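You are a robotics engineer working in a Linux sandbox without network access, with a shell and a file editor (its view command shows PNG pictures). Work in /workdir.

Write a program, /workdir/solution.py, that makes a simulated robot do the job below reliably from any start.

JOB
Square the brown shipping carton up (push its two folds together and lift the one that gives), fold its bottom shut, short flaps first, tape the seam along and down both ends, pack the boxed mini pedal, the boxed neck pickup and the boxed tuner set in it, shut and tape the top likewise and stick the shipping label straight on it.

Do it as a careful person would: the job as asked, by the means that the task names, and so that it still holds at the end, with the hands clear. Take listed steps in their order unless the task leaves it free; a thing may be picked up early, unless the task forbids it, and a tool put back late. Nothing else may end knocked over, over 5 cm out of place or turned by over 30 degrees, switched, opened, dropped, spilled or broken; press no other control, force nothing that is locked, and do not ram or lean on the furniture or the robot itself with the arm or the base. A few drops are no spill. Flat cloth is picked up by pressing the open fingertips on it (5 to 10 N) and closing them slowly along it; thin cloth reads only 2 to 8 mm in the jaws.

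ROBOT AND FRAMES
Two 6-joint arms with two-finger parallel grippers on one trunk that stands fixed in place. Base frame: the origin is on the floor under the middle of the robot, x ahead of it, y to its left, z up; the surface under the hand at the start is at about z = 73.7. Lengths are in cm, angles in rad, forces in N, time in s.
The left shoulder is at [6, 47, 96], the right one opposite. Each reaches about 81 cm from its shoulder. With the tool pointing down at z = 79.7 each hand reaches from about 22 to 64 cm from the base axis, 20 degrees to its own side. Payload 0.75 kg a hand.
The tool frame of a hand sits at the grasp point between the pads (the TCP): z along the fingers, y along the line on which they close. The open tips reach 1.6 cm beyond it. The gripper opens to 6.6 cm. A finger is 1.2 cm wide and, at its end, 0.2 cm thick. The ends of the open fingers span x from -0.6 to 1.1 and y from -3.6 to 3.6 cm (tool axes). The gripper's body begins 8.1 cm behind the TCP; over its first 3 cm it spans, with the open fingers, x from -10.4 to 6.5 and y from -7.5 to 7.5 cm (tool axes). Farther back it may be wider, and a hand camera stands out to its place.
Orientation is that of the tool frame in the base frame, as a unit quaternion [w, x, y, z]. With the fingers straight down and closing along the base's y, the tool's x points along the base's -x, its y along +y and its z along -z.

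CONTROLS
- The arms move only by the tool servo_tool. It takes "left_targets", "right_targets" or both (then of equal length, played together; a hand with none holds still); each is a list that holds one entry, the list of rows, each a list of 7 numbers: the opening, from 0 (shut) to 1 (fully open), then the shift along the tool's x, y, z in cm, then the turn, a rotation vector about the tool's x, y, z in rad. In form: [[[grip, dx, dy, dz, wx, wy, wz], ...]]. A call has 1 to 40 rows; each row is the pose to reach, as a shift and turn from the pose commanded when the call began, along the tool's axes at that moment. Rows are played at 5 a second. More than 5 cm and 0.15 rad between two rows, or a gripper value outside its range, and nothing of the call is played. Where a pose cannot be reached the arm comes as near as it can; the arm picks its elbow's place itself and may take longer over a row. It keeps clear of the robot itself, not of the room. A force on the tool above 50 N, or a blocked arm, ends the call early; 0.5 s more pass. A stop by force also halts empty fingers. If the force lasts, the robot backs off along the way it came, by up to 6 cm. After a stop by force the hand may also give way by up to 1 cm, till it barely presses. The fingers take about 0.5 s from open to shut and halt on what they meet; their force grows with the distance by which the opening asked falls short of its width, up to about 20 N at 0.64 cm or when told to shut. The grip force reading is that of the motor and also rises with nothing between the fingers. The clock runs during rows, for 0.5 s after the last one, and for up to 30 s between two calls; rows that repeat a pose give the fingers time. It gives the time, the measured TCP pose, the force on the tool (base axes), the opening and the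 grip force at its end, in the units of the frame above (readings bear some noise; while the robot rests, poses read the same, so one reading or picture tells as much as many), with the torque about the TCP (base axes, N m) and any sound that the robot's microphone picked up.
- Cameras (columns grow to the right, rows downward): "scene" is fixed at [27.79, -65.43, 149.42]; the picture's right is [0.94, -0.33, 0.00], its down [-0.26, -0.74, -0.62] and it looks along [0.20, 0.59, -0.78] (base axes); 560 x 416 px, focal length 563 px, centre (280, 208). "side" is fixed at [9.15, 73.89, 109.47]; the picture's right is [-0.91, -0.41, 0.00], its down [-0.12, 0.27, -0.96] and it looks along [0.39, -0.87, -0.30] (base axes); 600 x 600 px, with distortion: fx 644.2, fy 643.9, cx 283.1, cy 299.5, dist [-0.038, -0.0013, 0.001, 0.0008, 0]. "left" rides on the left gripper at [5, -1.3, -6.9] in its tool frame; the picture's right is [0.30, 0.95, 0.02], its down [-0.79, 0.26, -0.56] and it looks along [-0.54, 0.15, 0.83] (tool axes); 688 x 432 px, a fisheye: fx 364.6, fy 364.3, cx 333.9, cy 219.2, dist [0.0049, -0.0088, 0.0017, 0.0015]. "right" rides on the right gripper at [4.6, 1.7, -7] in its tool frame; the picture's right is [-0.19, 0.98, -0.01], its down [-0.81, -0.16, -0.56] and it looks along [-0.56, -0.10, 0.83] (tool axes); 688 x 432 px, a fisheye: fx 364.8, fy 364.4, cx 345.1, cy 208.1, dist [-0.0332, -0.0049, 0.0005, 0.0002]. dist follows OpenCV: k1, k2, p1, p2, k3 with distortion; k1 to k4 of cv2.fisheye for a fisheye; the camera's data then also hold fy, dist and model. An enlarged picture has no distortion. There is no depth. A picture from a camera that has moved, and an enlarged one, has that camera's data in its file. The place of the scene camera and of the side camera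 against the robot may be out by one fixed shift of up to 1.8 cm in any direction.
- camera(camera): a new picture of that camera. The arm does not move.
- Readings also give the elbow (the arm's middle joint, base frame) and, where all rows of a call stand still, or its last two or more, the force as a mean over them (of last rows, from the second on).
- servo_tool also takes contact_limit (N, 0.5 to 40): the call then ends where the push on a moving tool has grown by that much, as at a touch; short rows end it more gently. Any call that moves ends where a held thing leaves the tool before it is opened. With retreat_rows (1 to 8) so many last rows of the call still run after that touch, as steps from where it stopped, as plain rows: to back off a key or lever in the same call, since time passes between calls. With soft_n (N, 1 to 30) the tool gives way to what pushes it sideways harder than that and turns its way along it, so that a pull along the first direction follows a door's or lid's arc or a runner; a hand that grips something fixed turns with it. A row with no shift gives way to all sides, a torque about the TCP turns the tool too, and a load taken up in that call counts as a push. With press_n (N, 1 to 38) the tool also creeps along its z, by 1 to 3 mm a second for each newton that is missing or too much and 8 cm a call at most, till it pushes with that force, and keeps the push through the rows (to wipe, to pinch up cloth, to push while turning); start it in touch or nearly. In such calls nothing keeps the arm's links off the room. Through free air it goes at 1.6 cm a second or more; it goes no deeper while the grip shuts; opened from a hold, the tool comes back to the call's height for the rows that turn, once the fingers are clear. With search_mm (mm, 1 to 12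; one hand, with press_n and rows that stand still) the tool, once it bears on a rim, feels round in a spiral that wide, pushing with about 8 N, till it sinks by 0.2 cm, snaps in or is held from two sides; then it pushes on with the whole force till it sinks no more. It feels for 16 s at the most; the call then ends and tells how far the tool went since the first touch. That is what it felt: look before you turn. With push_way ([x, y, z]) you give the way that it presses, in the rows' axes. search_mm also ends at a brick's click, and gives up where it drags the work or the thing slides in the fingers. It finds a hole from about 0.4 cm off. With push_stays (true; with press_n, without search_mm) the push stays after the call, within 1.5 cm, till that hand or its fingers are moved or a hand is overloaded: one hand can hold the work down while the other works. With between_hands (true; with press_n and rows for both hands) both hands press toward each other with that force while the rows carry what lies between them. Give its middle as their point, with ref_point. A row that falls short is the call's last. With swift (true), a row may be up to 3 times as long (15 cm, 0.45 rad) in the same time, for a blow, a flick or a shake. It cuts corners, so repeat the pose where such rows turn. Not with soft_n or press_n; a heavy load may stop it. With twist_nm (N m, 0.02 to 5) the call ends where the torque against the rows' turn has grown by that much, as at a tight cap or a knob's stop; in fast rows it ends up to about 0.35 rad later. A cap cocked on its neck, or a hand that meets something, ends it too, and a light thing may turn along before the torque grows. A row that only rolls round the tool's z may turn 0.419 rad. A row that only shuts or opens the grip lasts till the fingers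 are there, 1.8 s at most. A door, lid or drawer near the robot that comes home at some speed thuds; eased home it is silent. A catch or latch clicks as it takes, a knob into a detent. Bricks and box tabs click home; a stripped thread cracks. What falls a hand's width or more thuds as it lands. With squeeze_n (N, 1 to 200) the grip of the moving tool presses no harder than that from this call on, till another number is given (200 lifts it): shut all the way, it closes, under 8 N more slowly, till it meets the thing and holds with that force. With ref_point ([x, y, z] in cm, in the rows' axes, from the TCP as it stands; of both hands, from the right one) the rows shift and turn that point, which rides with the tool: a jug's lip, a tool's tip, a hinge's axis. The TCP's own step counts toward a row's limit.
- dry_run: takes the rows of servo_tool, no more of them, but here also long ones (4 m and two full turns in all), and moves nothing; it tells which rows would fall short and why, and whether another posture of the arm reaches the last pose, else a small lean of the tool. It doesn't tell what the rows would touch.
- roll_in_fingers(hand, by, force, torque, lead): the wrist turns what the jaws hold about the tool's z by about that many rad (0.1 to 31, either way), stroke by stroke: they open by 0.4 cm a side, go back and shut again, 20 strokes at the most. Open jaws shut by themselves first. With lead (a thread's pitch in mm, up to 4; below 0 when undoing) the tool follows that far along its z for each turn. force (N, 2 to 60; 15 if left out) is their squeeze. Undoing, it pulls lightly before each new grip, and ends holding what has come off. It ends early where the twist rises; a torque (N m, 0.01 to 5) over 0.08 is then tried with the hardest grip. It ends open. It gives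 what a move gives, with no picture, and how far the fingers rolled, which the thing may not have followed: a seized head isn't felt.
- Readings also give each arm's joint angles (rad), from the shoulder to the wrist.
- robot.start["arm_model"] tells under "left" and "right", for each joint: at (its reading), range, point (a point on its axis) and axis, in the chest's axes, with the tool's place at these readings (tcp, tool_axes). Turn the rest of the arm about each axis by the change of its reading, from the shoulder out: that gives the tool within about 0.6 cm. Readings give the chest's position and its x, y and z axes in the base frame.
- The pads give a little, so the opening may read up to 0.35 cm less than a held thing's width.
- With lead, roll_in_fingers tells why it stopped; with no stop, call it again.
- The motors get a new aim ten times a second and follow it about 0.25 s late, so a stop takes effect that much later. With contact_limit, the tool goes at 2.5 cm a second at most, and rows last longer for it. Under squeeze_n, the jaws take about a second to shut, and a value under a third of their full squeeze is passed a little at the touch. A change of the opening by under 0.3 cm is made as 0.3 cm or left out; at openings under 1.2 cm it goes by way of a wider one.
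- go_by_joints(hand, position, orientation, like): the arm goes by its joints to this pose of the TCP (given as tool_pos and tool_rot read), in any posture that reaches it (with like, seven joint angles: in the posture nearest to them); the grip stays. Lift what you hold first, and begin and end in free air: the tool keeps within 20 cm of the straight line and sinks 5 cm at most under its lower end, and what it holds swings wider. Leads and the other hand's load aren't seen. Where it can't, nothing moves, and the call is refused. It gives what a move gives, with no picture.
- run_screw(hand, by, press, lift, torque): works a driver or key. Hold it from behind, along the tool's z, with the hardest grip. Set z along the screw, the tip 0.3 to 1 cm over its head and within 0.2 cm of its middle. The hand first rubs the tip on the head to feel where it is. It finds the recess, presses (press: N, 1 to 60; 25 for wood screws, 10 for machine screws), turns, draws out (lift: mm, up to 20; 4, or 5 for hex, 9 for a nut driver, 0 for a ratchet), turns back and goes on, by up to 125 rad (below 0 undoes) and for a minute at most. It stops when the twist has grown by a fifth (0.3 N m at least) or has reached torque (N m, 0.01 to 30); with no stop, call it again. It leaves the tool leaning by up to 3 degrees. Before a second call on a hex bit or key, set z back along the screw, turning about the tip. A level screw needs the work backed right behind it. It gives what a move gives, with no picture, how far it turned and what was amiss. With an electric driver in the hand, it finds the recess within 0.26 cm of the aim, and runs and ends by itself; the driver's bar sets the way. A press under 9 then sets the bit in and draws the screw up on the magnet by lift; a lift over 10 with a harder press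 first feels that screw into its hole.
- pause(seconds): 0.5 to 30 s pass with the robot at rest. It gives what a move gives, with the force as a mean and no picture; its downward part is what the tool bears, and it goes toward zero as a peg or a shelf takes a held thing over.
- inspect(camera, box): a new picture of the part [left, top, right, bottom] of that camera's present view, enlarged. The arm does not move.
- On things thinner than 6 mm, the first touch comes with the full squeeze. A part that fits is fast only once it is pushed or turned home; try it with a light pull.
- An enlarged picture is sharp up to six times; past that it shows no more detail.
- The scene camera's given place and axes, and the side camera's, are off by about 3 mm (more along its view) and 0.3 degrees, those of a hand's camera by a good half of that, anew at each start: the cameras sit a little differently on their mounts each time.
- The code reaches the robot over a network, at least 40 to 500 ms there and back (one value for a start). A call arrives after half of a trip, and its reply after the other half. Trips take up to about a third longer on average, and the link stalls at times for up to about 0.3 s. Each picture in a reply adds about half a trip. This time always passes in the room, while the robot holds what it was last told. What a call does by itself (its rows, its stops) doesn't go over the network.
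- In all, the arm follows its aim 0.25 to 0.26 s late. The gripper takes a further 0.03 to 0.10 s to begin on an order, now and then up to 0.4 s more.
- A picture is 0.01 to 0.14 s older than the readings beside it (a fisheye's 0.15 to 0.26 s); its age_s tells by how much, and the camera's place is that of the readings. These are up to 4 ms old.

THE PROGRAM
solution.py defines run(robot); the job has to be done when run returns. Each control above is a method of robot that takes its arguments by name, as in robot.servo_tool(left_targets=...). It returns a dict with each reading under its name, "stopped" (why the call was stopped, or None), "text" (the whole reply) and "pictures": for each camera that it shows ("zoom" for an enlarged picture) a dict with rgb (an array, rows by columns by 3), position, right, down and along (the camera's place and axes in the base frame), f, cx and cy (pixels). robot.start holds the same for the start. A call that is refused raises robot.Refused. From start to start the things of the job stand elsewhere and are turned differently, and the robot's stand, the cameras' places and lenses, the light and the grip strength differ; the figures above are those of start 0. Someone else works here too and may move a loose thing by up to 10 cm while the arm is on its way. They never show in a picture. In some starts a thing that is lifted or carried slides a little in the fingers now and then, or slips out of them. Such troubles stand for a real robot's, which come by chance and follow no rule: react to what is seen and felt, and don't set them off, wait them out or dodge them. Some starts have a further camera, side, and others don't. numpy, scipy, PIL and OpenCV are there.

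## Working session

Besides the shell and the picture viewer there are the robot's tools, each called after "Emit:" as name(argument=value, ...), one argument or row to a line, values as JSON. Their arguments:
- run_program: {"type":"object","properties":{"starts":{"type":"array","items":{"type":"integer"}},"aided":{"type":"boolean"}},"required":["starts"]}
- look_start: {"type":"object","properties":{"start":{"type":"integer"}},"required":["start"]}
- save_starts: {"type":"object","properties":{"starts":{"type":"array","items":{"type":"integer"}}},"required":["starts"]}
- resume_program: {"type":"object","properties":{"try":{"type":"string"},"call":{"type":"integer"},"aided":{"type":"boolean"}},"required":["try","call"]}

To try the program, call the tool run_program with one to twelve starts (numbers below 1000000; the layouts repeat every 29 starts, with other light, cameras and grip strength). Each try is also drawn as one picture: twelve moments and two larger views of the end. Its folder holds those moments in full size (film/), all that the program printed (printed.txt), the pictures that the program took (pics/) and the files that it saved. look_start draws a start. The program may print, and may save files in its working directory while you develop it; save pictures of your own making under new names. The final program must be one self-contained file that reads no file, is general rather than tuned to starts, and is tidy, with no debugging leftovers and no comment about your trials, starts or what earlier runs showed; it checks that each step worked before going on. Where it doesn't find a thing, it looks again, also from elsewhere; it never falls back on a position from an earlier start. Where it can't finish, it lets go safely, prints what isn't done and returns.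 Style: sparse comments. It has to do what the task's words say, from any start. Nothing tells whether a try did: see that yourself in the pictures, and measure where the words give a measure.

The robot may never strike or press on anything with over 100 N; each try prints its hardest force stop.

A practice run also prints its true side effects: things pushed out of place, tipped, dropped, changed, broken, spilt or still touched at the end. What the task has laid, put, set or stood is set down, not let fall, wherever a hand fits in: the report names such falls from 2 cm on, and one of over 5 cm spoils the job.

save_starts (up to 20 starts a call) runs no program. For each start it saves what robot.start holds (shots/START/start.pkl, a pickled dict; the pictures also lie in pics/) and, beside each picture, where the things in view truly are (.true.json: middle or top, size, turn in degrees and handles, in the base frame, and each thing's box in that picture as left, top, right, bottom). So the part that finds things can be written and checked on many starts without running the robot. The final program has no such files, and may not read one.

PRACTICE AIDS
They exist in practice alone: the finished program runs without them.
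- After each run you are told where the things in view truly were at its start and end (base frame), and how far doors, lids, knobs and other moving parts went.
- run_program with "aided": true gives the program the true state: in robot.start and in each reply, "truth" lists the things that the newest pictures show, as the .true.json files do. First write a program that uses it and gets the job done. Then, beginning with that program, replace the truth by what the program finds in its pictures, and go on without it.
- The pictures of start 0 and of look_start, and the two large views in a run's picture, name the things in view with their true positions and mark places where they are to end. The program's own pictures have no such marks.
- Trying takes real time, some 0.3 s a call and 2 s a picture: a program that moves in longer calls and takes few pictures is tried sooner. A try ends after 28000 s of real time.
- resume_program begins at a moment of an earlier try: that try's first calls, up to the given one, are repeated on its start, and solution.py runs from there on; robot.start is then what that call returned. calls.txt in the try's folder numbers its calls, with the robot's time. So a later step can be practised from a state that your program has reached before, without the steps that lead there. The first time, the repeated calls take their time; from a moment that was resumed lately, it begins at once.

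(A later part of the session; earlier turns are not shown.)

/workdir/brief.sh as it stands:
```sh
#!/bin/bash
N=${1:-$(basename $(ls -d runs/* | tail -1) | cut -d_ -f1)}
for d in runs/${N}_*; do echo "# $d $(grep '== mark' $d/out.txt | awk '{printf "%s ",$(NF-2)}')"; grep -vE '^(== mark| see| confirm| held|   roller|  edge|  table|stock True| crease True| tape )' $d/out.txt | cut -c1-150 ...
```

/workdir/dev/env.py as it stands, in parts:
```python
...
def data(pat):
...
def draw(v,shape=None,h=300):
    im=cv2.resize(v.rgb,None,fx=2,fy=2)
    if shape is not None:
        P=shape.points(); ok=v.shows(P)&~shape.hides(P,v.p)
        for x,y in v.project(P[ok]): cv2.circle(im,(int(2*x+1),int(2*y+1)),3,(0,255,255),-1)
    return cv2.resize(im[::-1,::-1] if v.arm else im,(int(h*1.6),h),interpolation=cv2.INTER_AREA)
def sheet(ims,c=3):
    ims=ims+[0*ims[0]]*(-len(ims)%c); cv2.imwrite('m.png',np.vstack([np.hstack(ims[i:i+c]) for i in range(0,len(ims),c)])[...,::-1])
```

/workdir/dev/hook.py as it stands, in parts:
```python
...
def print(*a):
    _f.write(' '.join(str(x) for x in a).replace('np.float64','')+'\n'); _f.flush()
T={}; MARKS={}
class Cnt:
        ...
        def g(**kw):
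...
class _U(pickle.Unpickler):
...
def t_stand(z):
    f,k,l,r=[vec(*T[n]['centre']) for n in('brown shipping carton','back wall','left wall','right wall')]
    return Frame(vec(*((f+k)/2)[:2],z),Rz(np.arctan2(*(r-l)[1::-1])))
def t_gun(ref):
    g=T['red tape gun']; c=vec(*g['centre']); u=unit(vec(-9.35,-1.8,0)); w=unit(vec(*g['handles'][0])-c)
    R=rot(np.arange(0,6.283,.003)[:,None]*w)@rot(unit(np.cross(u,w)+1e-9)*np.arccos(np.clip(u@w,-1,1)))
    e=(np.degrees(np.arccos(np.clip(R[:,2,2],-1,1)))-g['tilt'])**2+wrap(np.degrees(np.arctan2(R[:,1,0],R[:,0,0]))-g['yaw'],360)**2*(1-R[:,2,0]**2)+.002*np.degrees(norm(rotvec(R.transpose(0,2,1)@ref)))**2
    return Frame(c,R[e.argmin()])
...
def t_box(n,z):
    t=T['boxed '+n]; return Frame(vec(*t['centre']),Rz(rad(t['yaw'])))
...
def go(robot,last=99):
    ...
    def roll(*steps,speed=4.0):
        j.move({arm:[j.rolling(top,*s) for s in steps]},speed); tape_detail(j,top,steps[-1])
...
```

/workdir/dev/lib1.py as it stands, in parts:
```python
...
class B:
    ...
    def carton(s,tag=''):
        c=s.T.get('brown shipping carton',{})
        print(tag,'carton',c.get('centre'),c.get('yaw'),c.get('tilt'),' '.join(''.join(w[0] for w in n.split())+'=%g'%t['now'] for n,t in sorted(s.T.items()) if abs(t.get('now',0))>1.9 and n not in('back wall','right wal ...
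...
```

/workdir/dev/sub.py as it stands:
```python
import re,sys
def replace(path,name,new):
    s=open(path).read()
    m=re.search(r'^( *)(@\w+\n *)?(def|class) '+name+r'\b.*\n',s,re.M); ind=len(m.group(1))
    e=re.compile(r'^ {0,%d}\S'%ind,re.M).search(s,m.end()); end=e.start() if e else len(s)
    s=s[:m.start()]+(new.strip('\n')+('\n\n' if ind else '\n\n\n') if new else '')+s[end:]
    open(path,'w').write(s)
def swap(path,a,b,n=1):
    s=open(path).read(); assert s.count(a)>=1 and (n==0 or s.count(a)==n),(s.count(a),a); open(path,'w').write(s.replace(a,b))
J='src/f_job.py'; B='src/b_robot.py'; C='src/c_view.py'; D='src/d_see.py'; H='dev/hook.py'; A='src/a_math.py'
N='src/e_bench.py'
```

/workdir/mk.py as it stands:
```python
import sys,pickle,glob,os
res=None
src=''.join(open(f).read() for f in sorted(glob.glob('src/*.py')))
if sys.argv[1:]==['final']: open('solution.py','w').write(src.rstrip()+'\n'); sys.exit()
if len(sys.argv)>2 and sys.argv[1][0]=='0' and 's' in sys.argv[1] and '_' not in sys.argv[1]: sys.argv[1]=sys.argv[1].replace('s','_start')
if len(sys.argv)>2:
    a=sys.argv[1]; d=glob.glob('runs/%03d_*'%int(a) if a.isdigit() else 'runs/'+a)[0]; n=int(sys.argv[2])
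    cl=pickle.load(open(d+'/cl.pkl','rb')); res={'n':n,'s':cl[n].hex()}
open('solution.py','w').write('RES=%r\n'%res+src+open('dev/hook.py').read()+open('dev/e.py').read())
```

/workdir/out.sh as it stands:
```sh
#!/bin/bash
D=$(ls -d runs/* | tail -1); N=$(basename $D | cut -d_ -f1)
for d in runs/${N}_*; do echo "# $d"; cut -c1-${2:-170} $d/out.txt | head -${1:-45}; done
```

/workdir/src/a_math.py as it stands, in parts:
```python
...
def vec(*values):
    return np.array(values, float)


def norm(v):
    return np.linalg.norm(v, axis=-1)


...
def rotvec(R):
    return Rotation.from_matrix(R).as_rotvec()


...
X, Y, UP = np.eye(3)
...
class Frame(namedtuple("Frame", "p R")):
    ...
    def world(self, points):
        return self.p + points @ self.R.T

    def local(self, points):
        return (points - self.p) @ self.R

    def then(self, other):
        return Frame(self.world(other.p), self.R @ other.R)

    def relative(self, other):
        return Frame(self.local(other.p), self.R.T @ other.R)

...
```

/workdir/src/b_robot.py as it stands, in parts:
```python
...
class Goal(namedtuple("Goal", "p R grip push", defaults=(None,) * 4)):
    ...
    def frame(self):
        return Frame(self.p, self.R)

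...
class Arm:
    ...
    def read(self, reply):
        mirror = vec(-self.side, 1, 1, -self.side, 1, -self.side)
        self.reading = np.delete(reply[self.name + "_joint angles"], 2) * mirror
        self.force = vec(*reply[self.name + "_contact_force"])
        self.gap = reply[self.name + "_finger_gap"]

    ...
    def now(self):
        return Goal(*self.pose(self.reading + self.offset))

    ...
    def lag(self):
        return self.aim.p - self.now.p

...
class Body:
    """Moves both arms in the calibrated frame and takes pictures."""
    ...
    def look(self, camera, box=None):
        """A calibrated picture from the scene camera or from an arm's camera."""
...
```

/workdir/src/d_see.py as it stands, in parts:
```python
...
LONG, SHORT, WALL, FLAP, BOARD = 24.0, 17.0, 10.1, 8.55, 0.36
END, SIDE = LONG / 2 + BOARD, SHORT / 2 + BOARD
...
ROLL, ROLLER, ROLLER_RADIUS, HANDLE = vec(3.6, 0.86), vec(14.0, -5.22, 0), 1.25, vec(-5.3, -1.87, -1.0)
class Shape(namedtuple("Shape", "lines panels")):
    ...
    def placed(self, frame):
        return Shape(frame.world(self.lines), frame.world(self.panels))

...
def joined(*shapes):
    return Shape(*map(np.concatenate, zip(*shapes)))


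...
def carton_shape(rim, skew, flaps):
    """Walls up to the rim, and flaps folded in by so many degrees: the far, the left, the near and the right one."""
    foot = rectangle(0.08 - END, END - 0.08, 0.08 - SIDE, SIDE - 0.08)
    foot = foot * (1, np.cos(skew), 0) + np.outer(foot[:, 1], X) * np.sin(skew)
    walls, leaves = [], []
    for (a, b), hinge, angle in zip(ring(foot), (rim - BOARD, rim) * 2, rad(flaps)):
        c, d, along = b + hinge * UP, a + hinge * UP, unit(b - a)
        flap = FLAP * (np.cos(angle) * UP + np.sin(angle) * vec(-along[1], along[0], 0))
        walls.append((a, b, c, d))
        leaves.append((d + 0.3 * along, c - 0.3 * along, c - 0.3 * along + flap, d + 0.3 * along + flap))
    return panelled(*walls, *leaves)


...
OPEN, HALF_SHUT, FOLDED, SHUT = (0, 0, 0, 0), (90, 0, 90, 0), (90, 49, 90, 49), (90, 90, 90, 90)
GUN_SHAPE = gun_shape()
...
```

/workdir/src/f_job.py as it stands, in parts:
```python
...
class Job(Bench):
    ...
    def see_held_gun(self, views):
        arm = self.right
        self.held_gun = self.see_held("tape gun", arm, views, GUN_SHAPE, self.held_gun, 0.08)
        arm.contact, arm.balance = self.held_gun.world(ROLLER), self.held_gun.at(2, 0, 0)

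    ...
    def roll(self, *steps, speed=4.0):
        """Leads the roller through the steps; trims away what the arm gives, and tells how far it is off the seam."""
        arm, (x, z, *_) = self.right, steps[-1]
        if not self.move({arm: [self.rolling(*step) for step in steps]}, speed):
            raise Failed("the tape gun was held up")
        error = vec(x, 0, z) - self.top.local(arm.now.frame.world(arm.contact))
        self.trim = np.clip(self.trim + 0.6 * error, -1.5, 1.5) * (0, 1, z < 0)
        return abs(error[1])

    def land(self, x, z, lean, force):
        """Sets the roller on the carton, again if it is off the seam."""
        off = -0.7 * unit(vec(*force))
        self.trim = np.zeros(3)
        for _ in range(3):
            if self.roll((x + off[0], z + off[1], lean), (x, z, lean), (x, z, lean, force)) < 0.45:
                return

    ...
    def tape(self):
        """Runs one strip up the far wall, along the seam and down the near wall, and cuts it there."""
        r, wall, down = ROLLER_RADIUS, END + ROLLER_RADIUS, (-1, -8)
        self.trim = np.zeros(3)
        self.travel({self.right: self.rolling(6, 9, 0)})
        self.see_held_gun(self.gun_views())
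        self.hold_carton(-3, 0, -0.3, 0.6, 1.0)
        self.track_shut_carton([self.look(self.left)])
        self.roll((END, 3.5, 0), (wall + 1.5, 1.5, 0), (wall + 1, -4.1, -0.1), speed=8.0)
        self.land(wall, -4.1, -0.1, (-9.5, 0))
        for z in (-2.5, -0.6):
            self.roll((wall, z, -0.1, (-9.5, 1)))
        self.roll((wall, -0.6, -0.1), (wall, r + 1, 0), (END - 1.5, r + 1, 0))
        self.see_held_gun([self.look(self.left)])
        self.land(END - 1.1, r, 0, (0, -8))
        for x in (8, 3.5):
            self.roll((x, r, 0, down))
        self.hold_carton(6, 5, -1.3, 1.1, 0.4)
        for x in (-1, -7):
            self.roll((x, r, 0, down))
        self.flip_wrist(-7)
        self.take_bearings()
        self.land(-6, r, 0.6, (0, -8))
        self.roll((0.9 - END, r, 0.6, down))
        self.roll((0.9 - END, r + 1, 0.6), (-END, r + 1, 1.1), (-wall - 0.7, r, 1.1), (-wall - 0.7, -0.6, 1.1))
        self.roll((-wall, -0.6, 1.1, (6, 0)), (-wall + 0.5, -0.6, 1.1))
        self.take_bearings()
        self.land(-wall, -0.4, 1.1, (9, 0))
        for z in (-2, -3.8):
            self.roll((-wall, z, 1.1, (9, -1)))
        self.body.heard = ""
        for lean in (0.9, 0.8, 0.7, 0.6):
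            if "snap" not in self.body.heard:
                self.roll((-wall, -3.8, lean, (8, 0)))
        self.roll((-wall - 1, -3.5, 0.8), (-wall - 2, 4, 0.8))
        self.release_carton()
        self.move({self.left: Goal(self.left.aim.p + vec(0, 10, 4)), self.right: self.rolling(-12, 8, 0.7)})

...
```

Emit:
resume_program(
  try="090_start4",
  call=183,
  aided=true,
)

```text
start 4: the program ran to its end; ended at 561 s after 94 calls; force stops 0; side effects: none; picture: runs/094_start4/film.png
truly, at the start (base frame, cm): brown shipping carton middle [40.8, -17.7, 73.3], turned -92.0 degrees; boxed mini pedal middle [40.5, 7.2, 75.2], turned 84.0 degrees; brown shipping carton inside top [36.3, -17.6, 82.0], turned -92.0 degrees; boxed neck pickup middle [48.1, 7.7, 74.9], turned 80.0 degrees; boxed tuner set middle [31.6, 3.6, 75.0], turned -103.0 degrees; shipping label middle [59.3, 8.2, 80.6], turned -78.0 degrees; brown shipping carton left wall middle [40.9, -14.2, 74.0], turned to 2.0 degrees (shut 90.0, open 0.0); brown shipping carton left bottom flap middle [31.9, -13.9, 74.0], turned to 0.0 degrees (shut 90.0, open 0.0); brown shipping carton front bottom flap middle [31.4, -17.4, 73.3], turned to 0.0 degrees (shut 90.0, open 0.0); brown shipping carton back wall middle [40.1, -34.7, 74.3], turned to 178.0 degrees (shut 90.0, open 0.0); brown shipping carton back bottom flap middle [30.7, -34.3, 74.3], turned to 0.0 degrees (shut 90.0, open 0.0); power lead middle [42.1, 26.2, 73.4]; brown shipping carton left top flap middle [49.9, -14.6, 74.0], turned to 0.0 degrees (shut 90.0, open 0.0); brown shipping carton front top flap middle [50.1, -18.1, 73.3], turned to 0.0 degrees (shut 90.0, open 0.0); brown shipping carton right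 wall middle [40.0, -38.2, 73.6], turned to 2.0 degrees (shut 90.0, open 0.0); brown shipping carton right bottom flap middle [31.0, -37.9, 73.6], turned to -0.0 degrees (shut 90.0, open 0.0)
truly, at the end (base frame, cm): brown shipping carton middle [38.4, -13.6, 86.8], turned -22.0 degrees; boxed mini pedal middle [35.8, 31.6, 75.2], turned -156.0 degrees; brown shipping carton inside top [41.6, -5.6, 91.2], turned -22.0 degrees; boxed neck pickup middle [44.9, 17.9, 74.9], turned -13.0 degrees; boxed tuner set middle [32.0, 19.7, 75.0], turned -13.0 degrees; shipping label middle [59.3, 8.2, 80.6], turned -78.0 degrees; brown shipping carton left bottom flap middle [34.6, -2.9, 91.4], turned to 90.0 degrees (shut 90.0, open 0.0); brown shipping carton right bottom flap middle [49.3, -8.5, 91.4], turned to 90.0 degrees (shut 90.0, open 0.0); brown shipping carton right wall middle [53.2, -10.2, 86.8], turned to 87.8 degrees (shut 90.0, open 0.0); brown shipping carton left wall middle [30.6, -1.1, 86.8], turned to 87.8 degrees (shut 90.0, open 0.0); brown shipping carton front bottom flap middle [40.0, -9.6, 91.8], turned to 90.2 degrees (shut 90.0, open 0.0); brown shipping carton back bottom flap middle [43.9, -1.7, 91.8], turned to 90.3 degrees (shut 90.0, open 0.0); leaflet middle [73.6, -23.5, 86.4], turned -100.0 degrees; brown shipping carton right top flap middle [53.2, -10.2, 77.8], turned to -0.0 degrees (shut 90.0, open 0.0); brown shipping carton back wall middle [45.5, 2.3, 86.8], turned to 92.2 degrees (shut 90.0, open 0.0); brown shipping carton left top flap middle [30.6, -1.1, 77.8], turned to -0.0 degrees (shut 90.0, open 0.0)
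truly, parts that move: brown shipping carton left wall turns from 90 (shut) to 0 (open) degrees: 2 at the start, 2 to 87.8 on the way, 87.8 at the end; brown shipping carton left bottom flap turns from 90 (shut) to 0 (open) degrees: 0 at the start, 0 to 90 on the way, 90 at the end; brown shipping carton front bottom flap turns from 90 (shut) to 0 (open) degrees: 0 at the start, 0 to 90.3 on the way, 90.2 at the end; brown shipping carton back wall turns from 90 (shut) to 0 (open) degrees: 178 at the start, 92.2 to 178 on the way, 92.2 at the end; brown shipping carton back bottom flap turns from 90 (shut) to 0 (open) degrees: 0 at the start, 0 to 90.3 on the way, 90.3 at the end; brown shipping carton left top flap turns from 90 (shut) to 0 (open) degrees: 0 at the start, 0 to 0 on the way, -0 at the end; brown shipping carton front top flap turns from 90 (shut) to 0 (open) degrees: 0 at the start, -0.7 to 0.9 on the way, 0.4 at the end; brown shipping carton right wall turns from 90 (shut) to 0 (open) degrees: 2 at the start, 2 to 87.8 on the way, 87.8 at the end
```

```bash
cd /workdir && ./out.sh
```

```text
# runs/094_start4
 held [0.42] [-0.2 -0.2  0.4] [ 0.04  0.06 -0.03]
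   roller err [ 0.22  0.1  -0.04]
 track [0.38] [ 0.2 -0.6]
194 14.6 -4.1 -0.10 | 14.5 0.1 -3.5 lean -0.11 ax -1 0 piv -2 0 -1 c 0.2 -0.6 
196 13.6 -4.1 -0.10 -10 0 | 13.4 1.0 -5.4 lean -0.02 ax -1 -1 piv -2 -1 7 c 0.2 -0.6 
198 13.6 -4.1 -0.10 -10 0 | 13.4 2.0 -5.0 lean -0.01 ax 0 4 piv -1 4 7 c 0.2 -0.6 
200 13.6 -2.5 -0.10 -10 1 | 13.4 2.1 -3.5 lean -0.01 ax 3 4 piv 2 5 7 c 0.2 -0.6 
202 13.6 -0.6 -0.10 -10 1 | 13.4 1.7 -1.2 lean -0.00 ax -2 4 piv -2 4 8 c 0.2 -0.6 
204 10.9 2.2 0.00 | 12.4 1.8 1.4 lean 0.07 ax 3 6 piv 2 6 4 c 0.2 -0.6 
 held [0.33] [0.1 1.1 1.1] [-0.08  0.09 -0.1 ]
   roller err [0.61 1.64 0.02]
207 11.3 1.2 0.00 0 -8 | 9.9 -0.0 1.7 lean -0.05 ax 1 1 piv 0 1 -4 c 0.2 -0.5 
209 8.0 1.2 0.00 -1 -8 | 6.0 0.2 1.2 lean -0.07 ax 1 0 piv 0 1 -4 c 0.2 -0.5 r
211 3.5 1.2 0.00 -1 -8 | 1.3 0.2 1.3 lean -0.08 ax 3 0 piv 2 0 -4 c 0.2 -0.5 r
216 -1.0 1.2 0.00 -1 -8 | -2.9 0.1 1.3 lean -0.08 ax 1 0 piv 1 1 -4 c -0.1 -0.4 r
218 -7.0 1.2 0.00 -1 -8 | -8.9 0.0 1.3 lean -0.08 ax 1 0 piv 1 1 -4 c -0.1 -0.4 rr
220 -7.0 1.9 0.11 0 0 | -8.6 0.2 2.4 lean 0.02 ax 2 23 piv 1 1 -5 c -0.1 -0.4 
223 -7.0 1.9 0.60 | -9.0 0.5 1.8 lean 0.51 ax 1 2 piv 1 1 -5 c -0.1 -0.4 
 held [0.4] [-0.1 -0.8 -0.5] [0.04 0.03 0.07]
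   roller err [ 0.14  0.17 -0.2 ]
 track [0.28] [ 0.2 -0.3]
232 -6.0 1.2 0.60 0 -8 | -6.4 0.6 1.0 lean 0.59 ax 1 0 piv 0 -1 0 c 0.3 -0.6 r
234 -11.5 1.2 0.60 -1 -8 | -11.5 0.5 1.1 lean 0.62 ax 1 0 piv 1 0 1 c 0.3 -0.6 r
236 -14.3 -0.6 1.10 | -14.9 0.4 -0.8 lean 1.08 ax 1 1 piv 1 -1 0 c 0.3 -0.6 
238 -13.1 -0.6 1.10 | -14.1 0.2 -2.4 lean 1.05 ax 7 5 piv 7 -2 -3 c 0.4 -0.7 r
 held [0.38] [-0.4 -0.5 -0.4] [-0.04 -0.03  0.06]
   roller err [0.05 0.56 0.13]
 track [0.27] [ 0.  -0.3]
247 -13.6 -0.4 1.10 9 0 | -13.9 1.0 -1.4 lean 1.07 ax 6 3 piv 4 0 -2 c 0.8 -0.3 
249 -13.6 -2.0 1.10 9 -1 | -13.9 1.2 -1.9 lean 1.08 ax 5 3 piv 4 0 -1 c 0.8 -0.3 
251 -13.6 -3.8 1.10 9 -1 | -13.8 1.1 -4.1 lean 1.08 ax 6 3 piv 4 -1 -1 c 0.8 -0.3 r
253 -13.6 -3.8 0.90 8 0 | -14.1 1.1 -4.6 lean 0.86 ax 6 2 piv 3 0 -2 c 0.8 -0.3 r
255 -13.6 -3.8 0.80 8 0 | -13.9 1.3 -4.1 lean 0.77 ax 7 2 piv 3 0 -2 c 0.8 -0.3 r
257 -13.6 -3.8 0.70 8 0 | -14.2 1.2 -3.9 lean 0.67 ax 7 2 piv 4 0 -2 c 0.8 -0.3 S
259 -15.6 4.0 0.80 | -17.1 1.2 3.9 lean 0.77 ax 6 2 piv 3 0 -1 c 0.8 -0.3 
 tape
== mark  261 t 518.6
 see inv 274 [0.26] [42.  -5.3] -0.39 [90. 90. 90. 90.] 1.8 ([90, 90, 90, 90], '[0.  0.4 0. ] -0.1')
 taped False [0.65] [(1.0), (6.1)]
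```

```bash
cd /workdir && cat > /tmp/a.py <<'E'
exec(open('dev/env.py').read())
L=list(data('094*/*heldgun')); ims=[]
for k,i in ((1,0),(2,1),(3,0)):
    n,d=L[k]; v=d['views'][i]; a=d['arms'][1]; p=d['prior']
    sh=joined(GUN_SHAPE.placed(a.now.frame.then(p['held_gun'])),carton_shape(p['posture'].rim,.035,SHUT).placed(p['carton']))
    ims.append(draw(v,sh,320))
sheet(ims,3)
E
python3 /tmp/a.py
```

```text
(no output)
```

View /workdir/m.png

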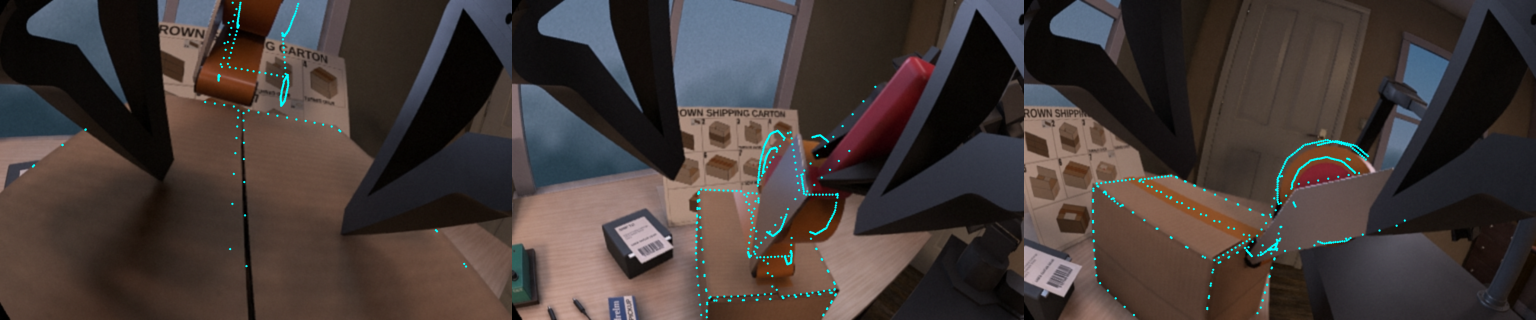

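```bash
cd /workdir && cat > /tmp/ed.py <<'E'
exec(open('dev/sub.py').read())
swap(D,"flap = FLAP * (np.cos(angle) * UP + np.sin(angle) * vec(-along[1], along[0], 0))","flap = FLAP * np.cos(angle) * UP + (FLAP + BOARD / 2) * np.sin(angle) * vec(-along[1], along[0], 0)")
replace(J,'land','''
    def land(self, x, z, lean, force):
        self.trim = np.zeros(3)
        self.roll((x, z, lean), (x, z, lean, force))
''')
swap(J,"; trims away what the arm gives, and tells how far it is off the seam.",", and trims away what the arm gives.")
swap(J,"        return abs(error[1])\n","")
swap(J,"""        self.land(wall, -4.1, -0.1, (-9.5, 0))
        for z in (-2.5, -0.6):
            self.roll((wall, z, -0.1, (-9.5, 1)))
""","""        self.land(wall - 2.4, -4.1, -0.1, (-5, 0))
        for z in (-2.5, -0.8):
            self.roll((wall - 2.4, z, -0.1, (-5, 1)))
""")
swap(J,"""        self.roll((wall, -0.6, -0.1), (wall, r + 1, 0), (END - 1.5, r + 1, 0))
        self.see_held_gun([self.look(self.left)])
""","""        self.roll((wall - 0.5, -0.8, -0.1), (wall - 0.5, r + 1.3, 0), (END - 2, r + 1.3, 0))
        self.see_held_gun([self.look(self.left), self.look("scene")])
""")
swap(J,"self.roll((-wall, -0.6, 1.1, (6, 0)), (-wall + 0.5, -0.6, 1.1))","self.roll((1.5 - wall, -0.6, 1.1, (3.5, 0)), (0.5 - wall, -0.6, 1.1))")
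swap(J,"self.land(-wall, -0.4, 1.1, (9, 0))","self.roll((-wall - 0.5, -0.5, 1.1))\n        self.land(1 - wall, -0.5, 1.1, (6.5, 0))")
swap(J,"""(-2, -3.8):
            self.roll((-wall, z, 1.1, (9, -1)))""","""(-2.2, -4):
            self.roll((1 - wall, z, 1.1, (6.5, -1)))""")
swap(J,"self.roll((-wall, -3.8, lean, (8, 0)))","self.roll((0.5 - wall, -4, lean, (6.5, 0)))")
open(H,'a').write('''
_play=Body.play; WATCH=[]
def play(s,*a,**k):
    r=_play(s,*a,**k)
    if WATCH and T: WATCH[-1]()
    return r
Body.play=play
def watch(name):
    def deco(g):
        f=getattr(Job,name)
        def w(j,*a,**k):
            WATCH.append(lambda:print(' w',name,ROB.n,*g(j,*a)))
            try: return f(j,*a,**k)
            finally: WATCH.pop()
        w.__name__=name; setattr(Job,name,w)
    return deco
''')
E
python3 /tmp/ed.py; cat > dev/e.py <<'E'
tape_report=tape_detail; MAXFAIL=2
@watch('fold_long_flaps')
def _(j):
    j.look('scene'); c=t_stand(j.table); return j.carton.local(c.p)[:2].round(1),T['brown shipping carton']['tilt'],[round(T[q+' bottom flap']['now']) for q in('back','front')],*[(j.carton.local(a.tip)[1:].round(1).tolist(),round(norm(a.push),1)) for a in j.arms]
@watch('take_box')
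def _(j,n,p):
    a=j.left; j.look(a); r=t_box(n,0).relative(a.now.frame); return r.p.round(1),r.R[:,2].round(1),a.lag.round(1),a.gap
for nm in('put_gun_back','take_gun'):
  @watch(nm)
  def _(j):
    a=j.right
    if not a.origin: return ()
    j.look(a); sl=j.held_gun.relative(a.now.frame.relative(t_gun(a.now.R@j.held_gun.R))); return (sl.world(HANDLE)-HANDLE).round(1),np.degrees(rotvec(sl.R)).round(),a.gap
def run(robot): go(robot,4)
E
sed -i 's/| tape )/| tape| w | track|[0-9]+ )/' brief.sh; sed -i 's/| tape|/| tape$| tape |/' brief.sh; python3 mk.py
```

```text
(no output)
```

Emit:
run_program(
  starts=[0,2,3,5,7],
  aided=true,
)

```text
start 0: the program ran to its end; ended at 71 s after 35 calls; force stops 0; side effects: none; picture: runs/095_start0/film.png
truly, at the start (base frame, cm): brown shipping carton middle [40.6, -9.1, 73.9], turned -88.0 degrees; boxed mini pedal middle [27.8, 24.4, 75.8], turned -79.0 degrees; brown shipping carton inside top [36.1, -9.2, 82.6], turned -88.0 degrees; boxed neck pickup middle [37.1, 18.2, 75.5], turned -86.0 degrees; boxed tuner set middle [45.3, 23.0, 75.6], turned -74.0 degrees; shipping label middle [54.8, 27.2, 81.2], turned -87.0 degrees; brown shipping carton left bottom flap middle [31.5, -5.8, 74.6], turned to 0.0 degrees (shut 90.0, open 0.0); power plug middle [43.6, 30.7, 74.2], turned -105.0 degrees; brown shipping carton left wall middle [40.5, -5.6, 74.6], turned to 2.0 degrees (shut 90.0, open 0.0); brown shipping carton front bottom flap middle [31.2, -9.4, 73.9], turned to 0.0 degrees (shut 90.0, open 0.0); label feeder middle [57.4, 27.3, 77.5], turned -87.0 degrees; power lead middle [35.0, 37.4, 74.0]; brown shipping carton left top flap middle [49.4, -5.3, 74.6], turned to 0.0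 degrees (shut 90.0, open 0.0); brown shipping carton front top flap middle [49.9, -8.8, 73.9], turned to 0.0 degrees (shut 90.0, open 0.0); power plug middle [45.9, 42.8, 74.2], turned -71.0 degrees; brown shipping carton back bottom flap middle [31.7, -26.3, 74.9], turned to 0.0 degrees (shut 90.0, open 0.0)
truly, at the end (base frame, cm): brown shipping carton middle [40.6, -9.1, 73.9], turned -88.0 degrees; boxed mini pedal middle [27.8, 24.4, 75.8], turned -79.0 degrees; brown shipping carton inside top [36.1, -9.2, 82.6], turned -88.0 degrees; boxed neck pickup middle [37.1, 18.2, 75.5], turned -86.0 degrees; boxed tuner set middle [45.3, 23.0, 75.6], turned -74.0 degrees; shipping label middle [54.8, 27.2, 81.2], turned -87.0 degrees; power plug middle [43.6, 30.7, 74.2], turned -105.0 degrees; label feeder middle [57.4, 27.3, 77.5], turned -87.0 degrees; power lead middle [35.0, 37.4, 74.0]; power plug middle [45.9, 42.8, 74.2], turned -71.0 degrees; patch plug middle [40.9, 46.7, 74.4], turned -85.0 degrees; patch lead middle [30.7, 48.3, 74.1]; patch plug middle [40.4, 51.8, 74.4], turned -85.0 degrees; brown shipping carton left wall middle [40.5, -5.6, 74.6], turned to 2.0 degrees (shut 90.0, open 0.0); brown shipping carton back wall middle [41.1, -26.0, 74.9], turned to 178.0 degrees (shut 90.0, open 0.0); brown shipping carton left top flap middle [49.4, -5.3, 74.6], turned to 0.0 degrees (shut 90.0, open 0.0)
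truly, parts that move: brown shipping carton left bottom flap turns from 90 (shut) to 0 (open) degrees: 0 at the start, 0 to 0 on the way, 0 at the end; brown shipping carton left wall turns from 90 (shut) to 0 (open) degrees: 2 at the start, 2 to 2 on the way, 2 at the end; brown shipping carton front bottom flap turns from 90 (shut) to 0 (open) degrees: 0 at the start, 0 to 0 on the way, 0 at the end; brown shipping carton left top flap turns from 90 (shut) to 0 (open) degrees: 0 at the start, 0 to 0 on the way, 0 at the end; brown shipping carton front top flap turns from 90 (shut) to 0 (open) degrees: 0 at the start, 0 to 0 on the way, 0 at the end; brown shipping carton back bottom flap turns from 90 (shut) to 0 (open) degrees: 0 at the start, 0 to 0 on the way, 0 at the end; brown shipping carton right bottom flap turns from 90 (shut) to 0 (open) degrees: -0 at the start, -0 to -0 on the way, -0 at the end; brown shipping carton back wall turns from 90 (shut) to 0 (open) degrees: 178 at the start, 178 to 178 on the way, 178 at the end

start 2: the program ran to its end; ended at 434 s after 256 calls; force stops 0; side effects: none; picture: runs/095_start2/film.png
truly, at the start (base frame, cm): brown shipping carton middle [42.6, -10.9, 73.9], turned -100.0 degrees; boxed mini pedal middle [33.5, 19.7, 75.9], turned -99.0 degrees; brown shipping carton inside top [38.2, -10.1, 82.6], turned -100.0 degrees; boxed neck pickup middle [50.5, 23.7, 75.6], turned 85.0 degrees; boxed tuner set middle [41.8, 20.6, 75.7], turned 70.0 degrees; shipping label middle [61.8, 20.1, 81.3], turned -74.0 degrees; brown shipping carton left bottom flap middle [34.3, -5.8, 74.6], turned to 0.0 degrees (shut 90.0, open 0.0); brown shipping carton front bottom flap middle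 [33.3, -9.2, 73.9], turned to 0.0 degrees (shut 90.0, open 0.0); brown shipping carton left wall middle [43.2, -7.4, 74.6], turned to 2.0 degrees (shut 90.0, open 0.0); brown shipping carton back bottom flap middle [30.3, -25.9, 74.9], turned to 0.0 degrees (shut 90.0, open 0.0); brown shipping carton right bottom flap middle [30.0, -29.4, 74.2], turned to -0.0 degrees (shut 90.0, open 0.0); brown shipping carton back wall middle [39.5, -27.6, 74.9], turned to 178.0 degrees (shut 90.0, open 0.0); brown shipping carton left top flap middle [52.0, -9.1, 74.6], turned to 0.0 degrees (shut 90.0, open 0.0); brown shipping carton front top flap middle [51.8, -12.6, 73.9], turned to 0.0 degrees (shut 90.0, open 0.0); power lead middle [42.6, 35.1, 74.0]; brown shipping carton right wall middle [38.9, -31.1, 74.2], turned to 2.0 degrees (shut 90.0, open 0.0)
truly, at the end (base frame, cm): brown shipping carton middle [37.9, -13.2, 87.4], turned -25.0 degrees; boxed mini pedal middle [33.5, 19.7, 75.9], turned -99.0 degrees; brown shipping carton inside top [41.6, -5.4, 91.9], turned -25.0 degrees; boxed neck pickup middle [50.5, 23.7, 75.6], turned 85.0 degrees; boxed tuner set middle [41.8, 20.6, 75.7], turned 70.0 degrees; shipping label middle [61.8, 20.1, 81.3], turned -74.0 degrees; brown shipping carton left bottom flap middle [34.7, -2.3, 92.1], turned to 90.0 degrees (shut 90.0, open 0.0); brown shipping carton left wall middle [30.9, -0.3, 87.4], turned to 87.9 degrees (shut 90.0, open 0.0); brown shipping carton right bottom flap middle [49.1, -8.8, 92.1], turned to 90.0 degrees (shut 90.0, open 0.0); brown shipping carton right wall middle [52.9, -10.8, 87.4], turned to 87.9 degrees (shut 90.0, open 0.0); brown shipping carton back bottom flap middle [44.0, -1.7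, 92.5], turned to 90.3 degrees (shut 90.0, open 0.0); brown shipping carton front bottom flap middle [39.7, -9.3, 92.5], turned to 90.2 degrees (shut 90.0, open 0.0); brown shipping carton right top flap middle [52.9, -10.8, 78.4], turned to -0.0 degrees (shut 90.0, open 0.0); brown shipping carton back wall middle [45.9, 2.2, 87.4], turned to 92.1 degrees (shut 90.0, open 0.0); leaflet middle [74.8, -16.4, 87.0], turned -89.0 degrees; brown shipping carton left top flap middle [30.9, -0.3, 78.4], turned to -0.0 degrees (shut 90.0, open 0.0)
truly, parts that move: brown shipping carton left bottom flap turns from 90 (shut) to 0 (open) degrees: 0 at the start, 0 to 148.8 on the way, 90 at the end; brown shipping carton front bottom flap turns from 90 (shut) to 0 (open) degrees: 0 at the start, -0.2 to 90.3 on the way, 90.2 at the end; brown shipping carton left wall turns from 90 (shut) to 0 (open) degrees: 2 at the start, 2 to 135 on the way, 87.9 at the end; brown shipping carton back bottom flap turns from 90 (shut) to 0 (open) degrees: 0 at the start, 0 to 90.3 on the way, 90.3 at the end; brown shipping carton right bottom flap turns from 90 (shut) to 0 (open) degrees: -0 at the start, -0 to 149.2 on the way, 90 at the end; brown shipping carton back wall turns from 90 (shut) to 0 (open) degrees: 178 at the start, 45 to 178 on the way, 92.1 at the end; brown shipping carton left top flap turns from 90 (shut) to 0 (open) degrees: 0 at the start, 0 to 0 on the way, -0 at the end; brown shipping carton front top flap turns from 90 (shut) to 0 (open) degrees: 0 at the start, -0.6 to 2.2 on the way, 0.5 at the end

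start 3: the program ran to its end; ended at 519 s after 267 calls; force stops 0; side effects: none; picture: runs/095_start3/film.png
truly, at the start (base frame, cm): brown shipping carton middle [32.7, -7.9, 74.5], turned -90.0 degrees; boxed mini pedal middle [46.7, 23.7, 76.4], turned 76.0 degrees; brown shipping carton inside top [28.2, -7.9, 83.2], turned -90.0 degrees; boxed neck pickup middle [30.2, 18.5, 76.1], turned -103.0 degrees; boxed tuner set middle [38.3, 25.1, 76.2], turned -98.0 degrees; shipping label middle [59.7, 22.0, 81.8], turned -62.0 degrees; power plug middle [46.8, 33.1, 74.9], turned -111.0 degrees; power lead middle [36.9, 36.9, 74.6]; label feeder middle [62.0, 23.2, 78.1], turned -62.0 degrees; power plug middle [47.1, 40.7, 74.9], turned -71.0 degrees; brown shipping carton left bottom flap middle [23.7, -4.4, 75.2], turned to 0.0 degrees (shut 90.0, open 0.0); brown shipping carton left wall middle [32.7, -4.4, 75.2], turned to 2.0 degrees (shut 90.0, open 0.0); patch plug middle [43.7, 48.7, 75.0], turned -68.0 degrees; brown shipping carton front bottom flap middle [23.3, -7.9, 74.5], turned to 0.0 degrees (shut 90.0, open 0.0); patch lead middle [33.4, 46.7, 74.7]; brown shipping carton left top flap middle [41.7, -4.4, 75.2], turned to 0.0 degrees (shut 90.0, open 0.0)
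truly, at the end (base frame, cm): brown shipping carton middle [37.8, -14.2, 88.0], turned -25.0 degrees; boxed mini pedal middle [46.7, 23.7, 76.4], turned 76.0 degrees; brown shipping carton inside top [41.4, -6.3, 92.4], turned -25.0 degrees; boxed neck pickup middle [30.2, 26.1, 76.1], turned 78.0 degrees; boxed tuner set middle [38.3, 25.1, 76.2], turned -98.0 degrees; shipping label middle [59.7, 22.0, 81.8], turned -62.0 degrees; brown shipping carton left bottom flap middle [34.5, -3.3, 92.6], turned to 90.0 degrees (shut 90.0, open 0.0); brown shipping carton right wall middle [52.8, -11.5, 88.0], turned to 87.8 degrees (shut 90.0, open 0.0); brown shipping carton right bottom flap middle [48.9, -9.6, 92.6], turned to 90.0 degrees (shut 90.0, open 0.0); brown shipping carton left wall middle [30.6, -1.3, 88.0], turned to 87.8 degrees (shut 90.0, open 0.0); brown shipping carton front bottom flap middle [39.6, -10.2, 93.0], turned to 90.1 degrees (shut 90.0, open 0.0); brown shipping carton back bottom flap middle [43.8, -2.6, 93.0], turned to 90.3 degrees (shut 90.0, open 0.0); brown shipping carton right top flap middle [52.7, -11.5, 79.0], turned to -0.0 degrees (shut 90.0, open 0.0); brown shipping carton back wall middle [45.6, 1.3, 88.0], turned to 92.2 degrees (shut 90.0, open 0.0); leaflet middle [71.9, -10.1, 87.6], turned -104.0 degrees; brown shipping carton left top flap middle [30.6, -1.3, 79.0], turned to -0.0 degrees (shut 90.0, open 0.0)
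truly, parts that move: brown shipping carton left bottom flap turns from 90 (shut) to 0 (open) degrees: 0 at the start, 0 to 149.7 on the way, 90 at the end; brown shipping carton left wall turns from 90 (shut) to 0 (open) degrees: 2 at the start, 2 to 135 on the way, 87.8 at the end; brown shipping carton front bottom flap turns from 90 (shut) to 0 (open) degrees: 0 at the start, -0.9 to 90.3 on the way, 90.1 at the end; brown shipping carton left top flap turns from 90 (shut) to 0 (open) degrees: 0 at the start, 0 to 0 on the way, -0 at the end; brown shipping carton back wall turns from 90 (shut) to 0 (open) degrees: 178 at the start, 45 to 178 on the way, 92.2 at the end; brown shipping carton back bottom flap turns from 90 (shut) to 0 (open) degrees: 0 at the start, 0 to 90.3 on the way, 90.3 at the end; brown shipping carton right wall turns from 90 (shut) to 0 (open) degrees: 2 at the start, 2 to 135 on the way, 87.8 at the end; brown shipping carton right bottom flap turns from 90 (shut) to 0 (open) degrees: -0 at the start, -0 to 148.9 on the way, 90 at the end

start 5: the program ran to its end; ended at 967 s after 561 calls; force stops 0; side effects: none; picture: runs/095_start5/film.png
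truly, at the start (base frame, cm): brown shipping carton middle [44.2, -4.5, 73.7], turned -84.0 degrees; boxed mini pedal middle [27.8, 12.7, 75.6], turned 100.0 degrees; brown shipping carton inside top [39.8, -5.0, 82.3], turned -84.0 degrees; boxed neck pickup middle [36.8, 19.0, 75.3], turned -87.0 degrees; boxed tuner set middle [44.1, 14.5, 75.4], turned -96.0 degrees; shipping label middle [58.5, 21.7, 81.0], turned -84.0 degrees; brown shipping carton front bottom flap middle [34.9, -5.5, 73.7], turned to 0.0 degrees (shut 90.0, open 0.0); brown shipping carton left bottom flap middle [34.9, -2.0, 74.3], turned to 0.0 degrees (shut 90.0, open 0.0); brown shipping carton back bottom flap middle [36.7, -22.4, 74.6], turned to 0.0 degrees (shut 90.0, open 0.0); brown shipping carton left wall middle [43.8, -1.0, 74.3], turned to 2.0 degrees (shut 90.0, open 0.0); brown shipping carton back wall middle [46.1, -21.4, 74.6], turned to 178.0 degrees (shut 90.0, open 0.0); brown shipping carton right bottom flap middle [37.5, -25.9, 74.0], turned to -0.0 degrees (shut 90.0, open 0.0); brown shipping carton right wall middle [46.4, -24.9, 74.0], turned to 2.0 degrees (shut 90.0, open 0.0); power lead middle [34.4, 37.5, 74.1]; brown shipping carton left top flap middle [52.8, 0.0, 74.3], turned to 0.0 degrees (shut 90.0, open 0.0); brown shipping carton front top flap middle [53.5, -3.5, 73.7], turned to 0.0 degrees (shut 90.0, open 0.0)
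truly, at the end (base frame, cm): brown shipping carton middle [39.3, -15.4, 87.1], turned -14.0 degrees; boxed mini pedal middle [27.9, 24.3, 75.6], turned 65.0 degrees; brown shipping carton inside top [41.5, -7.0, 91.6], turned -14.0 degrees; boxed neck pickup middle [36.6, 21.4, 75.3], turned -81.0 degrees; boxed tuner set middle [43.9, 26.2, 75.4], turned -77.0 degrees; shipping label middle [58.5, 21.7, 81.0], turned -84.0 degrees; brown shipping carton front bottom flap middle [39.9, -13.3, 95.9], turned to 30.1 degrees (shut 90.0, open 0.0); brown shipping carton back bottom flap middle [42.8, -2.0, 94.8], turned to 53.4 degrees (shut 90.0, open 0.0); brown shipping carton back wall middle [43.7, 1.4, 87.1], turned to 90.3 degrees (shut 90.0, open 0.0); brown shipping carton left bottom flap middle [33.9, -5.1, 91.9], turned to 89.3 degrees (shut 90.0, open 0.0); brown shipping carton left wall middle [29.7, -4.0, 87.1], turned to 89.7 degrees (shut 90.0, open 0.0); brown shipping carton right bottom flap middle [49.1, -9.0, 91.9], turned to 88.5 degrees (shut 90.0, open 0.0); brown shipping carton front top flap middle [39.3, -15.4, 77.7], turned to 0.3 degrees (shut 90.0, open 0.0); power lead middle [34.4, 37.5, 74.1]; brown shipping carton right wall middle [53.3, -10.0, 87.1], turned to 89.7 degrees (shut 90.0, open 0.0); brown shipping carton back top flap middle [43.7, 1.3, 77.7], turned to 0.7 degrees (shut 90.0, open 0.0)
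truly, parts that move: brown shipping carton front bottom flap turns from 90 (shut) to 0 (open) degrees: 0 at the start, -1.3 to 70.4 on the way, 30.1 at the end; brown shipping carton left bottom flap turns from 90 (shut) to 0 (open) degrees: 0 at the start, 0 to 149.6 on the way, 89.3 at the end; brown shipping carton back bottom flap turns from 90 (shut) to 0 (open) degrees: 0 at the start, 0 to 90.3 on the way, 53.4 at the end; brown shipping carton left wall turns from 90 (shut) to 0 (open) degrees: 2 at the start, 2 to 135 on the way, 89.7 at the end; brown shipping carton back wall turns from 90 (shut) to 0 (open) degrees: 178 at the start, 45 to 178 on the way, 90.3 at the end; brown shipping carton right bottom flap turns from 90 (shut) to 0 (open) degrees: -0 at the start, -0 to 148.4 on the way, 88.5 at the end; brown shipping carton right wall turns from 90 (shut) to 0 (open) degrees: 2 at the start, 2 to 135 on the way, 89.7 at the end; brown shipping carton left top flap turns from 90 (shut) to 0 (open) degrees: 0 at the start, 0 to 0 on the way, -0 at the end

start 7: the program ran to its end; ended at 562 s after 315 calls; force stops 0; side effects: none; picture: runs/095_start7/film.png
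truly, at the start (base frame, cm): brown shipping carton middle [42.2, 1.3, 74.8], turned -84.0 degrees; boxed mini pedal middle [37.8, 21.4, 76.8], turned 126.0 degrees; brown shipping carton inside top [37.8, 0.9, 83.5], turned -84.0 degrees; boxed neck pickup middle [39.3, 31.8, 76.5], turned -31.0 degrees; boxed tuner set middle [27.2, 24.8, 76.6], turned 110.0 degrees; shipping label middle [56.7, 27.4, 82.2], turned -84.0 degrees; brown shipping carton front bottom flap middle [32.9, 0.4, 74.8], turned to 0.0 degrees (shut 90.0, open 0.0); brown shipping carton left bottom flap middle [32.9, 3.9, 75.5], turned to 0.0 degrees (shut 90.0, open 0.0); brown shipping carton back bottom flap middle [34.5, -16.5, 75.8], turned to 0.0 degrees (shut 90.0, open 0.0); brown shipping carton back wall middle [43.8, -15.6, 75.8], turned to 178.0 degrees (shut 90.0, open 0.0); brown shipping carton left wall middle [41.9, 4.8, 75.5], turned to 2.0 degrees (shut 90.0, open 0.0); brown shipping carton right bottom flap middle [35.2, -20.0, 75.1], turned to -0.0 degrees (shut 90.0, open 0.0); brown shipping carton right wall middle [44.2, -19.1, 75.1], turned to 2.0 degrees (shut 90.0, open 0.0); power plug middle [43.4, 40.9, 75.2], turned -95.0 degrees; brown shipping carton front top flap middle [51.5, 2.2, 74.8], turned to 0.0 degrees (shut 90.0, open 0.0); brown shipping carton left top flap middle [50.8, 5.7, 75.5], turned to 0.0 degrees (shut 90.0, open 0.0)
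truly, at the end (base frame, cm): brown shipping carton middle [38.2, -12.5, 88.3], turned -23.0 degrees; boxed mini pedal middle [48.8, 38.2, 76.8], turned -143.0 degrees; brown shipping carton inside top [41.6, -4.5, 92.8], turned -23.0 degrees; boxed neck pickup middle [42.9, 28.4, 76.5], turned -51.0 degrees; boxed tuner set middle [27.2, 24.8, 76.6], turned 110.0 degrees; shipping label middle [56.7, 27.4, 82.2], turned -84.0 degrees; brown shipping carton left bottom flap middle [34.5, -1.6, 93.0], turned to 90.0 degrees (shut 90.0, open 0.0); brown shipping carton right bottom flap middle [49.1, -7.5, 93.0], turned to 90.0 degrees (shut 90.0, open 0.0); brown shipping carton right wall middle [53.1, -9.3, 88.3], turned to 88.2 degrees (shut 90.0, open 0.0); brown shipping carton left wall middle [30.6, 0.1, 88.3], turned to 88.2 degrees (shut 90.0, open 0.0); brown shipping carton front bottom flap middle [39.9, -8.5, 93.4], turned to 90.2 degrees (shut 90.0, open 0.0); brown shipping carton back bottom flap middle [43.8, -0.6, 93.4], turned to 90.3 degrees (shut 90.0, open 0.0); brown shipping carton right top flap middle [53.1, -9.3, 79.3], turned to -0.0 degrees (shut 90.0, open 0.0); brown shipping carton back wall middle [45.4, 3.3, 88.3], turned to 91.8 degrees (shut 90.0, open 0.0); brown shipping carton left top flap middle [30.6, 0.1, 79.3], turned to 0.0 degrees (shut 90.0, open 0.0); brown shipping carton front top flap middle [38.3, -12.5, 78.9], turned to 0.4 degrees (shut 90.0, open 0.0)
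truly, parts that move: brown shipping carton front bottom flap turns from 90 (shut) to 0 (open) degrees: 0 at the start, -0.7 to 90.3 on the way, 90.2 at the end; brown shipping carton left bottom flap turns from 90 (shut) to 0 (open) degrees: 0 at the start, 0 to 149.3 on the way, 90 at the end; brown shipping carton back bottom flap turns from 90 (shut) to 0 (open) degrees: 0 at the start, 0 to 90.3 on the way, 90.3 at the end; brown shipping carton back wall turns from 90 (shut) to 0 (open) degrees: 178 at the start, 45 to 178 on the way, 91.8 at the end; brown shipping carton left wall turns from 90 (shut) to 0 (open) degrees: 2 at the start, 2 to 135 on the way, 88.2 at the end; brown shipping carton right bottom flap turns from 90 (shut) to 0 (open) degrees: -0 at the start, -0 to 149.9 on the way, 90 at the end; brown shipping carton right wall turns from 90 (shut) to 0 (open) degrees: 2 at the start, 2 to 135 on the way, 88.2 at the end; brown shipping carton front top flap turns from 90 (shut) to 0 (open) degrees: 0 at the start, -1.4 to 2.2 on the way, 0.4 at the end
```

```bash
cd /workdir && ./brief.sh 095 7
```

```text
# runs/095_start0 27 
Setback: the tuner set is out of reach
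   at 29 [] l lag=[-0.1 -0.3  0.1] F=[12. -7.  0.] r lag=[ 0.1  0.  -0.1] F=[-12. -11.  -6.] [6.6, 6.6]
Setback: the tuner set is out of reach
   at 32 [] l lag=[-0.1 -0.2  0. ] F=[ 2. -0.  5.] r lag=[ 0.  -0.  -0.2] F=[-14. -11.  -7.] [6.6, 6.6]
Setback: the tuner set is out of reach
   at 35 [] l lag=[-0.1 -0.1 -0. ] F=[0. 1. 3.] r lag=[ 0.1 -0.1 -0.2] F=[-17. -13. -11.] [6.6, 6.6]
  self.withdraw()
# runs/095_start2 27 27 82 146 256 
  CLIP 165 right 2.1 [0.44 0.69 0.31 0.45 1.68 2.61]
  CLIP 171 right 1.0 [0.41 0.77 0.31 0.53 1.66 2.61]
  CLIP 173 right 2.3 [0.38 0.78 0.31 0.54 1.66 2.59]
  CLIP 177 right 0.9 [0.44 0.71 0.31 0.48 1.66 2.62]
 taped True [0.62] [(5.2), (6.0)]
# runs/095_start3 27 46 96 160 267 
 taped True [0.65] [(5.8), (6.0)]
# runs/095_start5 27 81 132 198 
  STOP 39 5 (left hand): the held thing left the tool; the commanded pose is now
Setback: a thing slipped out of the fingers
   at 41 [] l lag=[-0.   0.1 -0. ] F=[ 0. -0. -2.] r lag=[-0. -0.  0.] F=[8. 7. 4.] [0.0, 6.59]
 taped False [0.11] []
 taped False [0.11] []
 taped False [0.12] []
"solution.py", line 1904, in go
# runs/095_start7 27 66 143 207 315 
 taped True [0.62] [(6.2), (6.1)]
```

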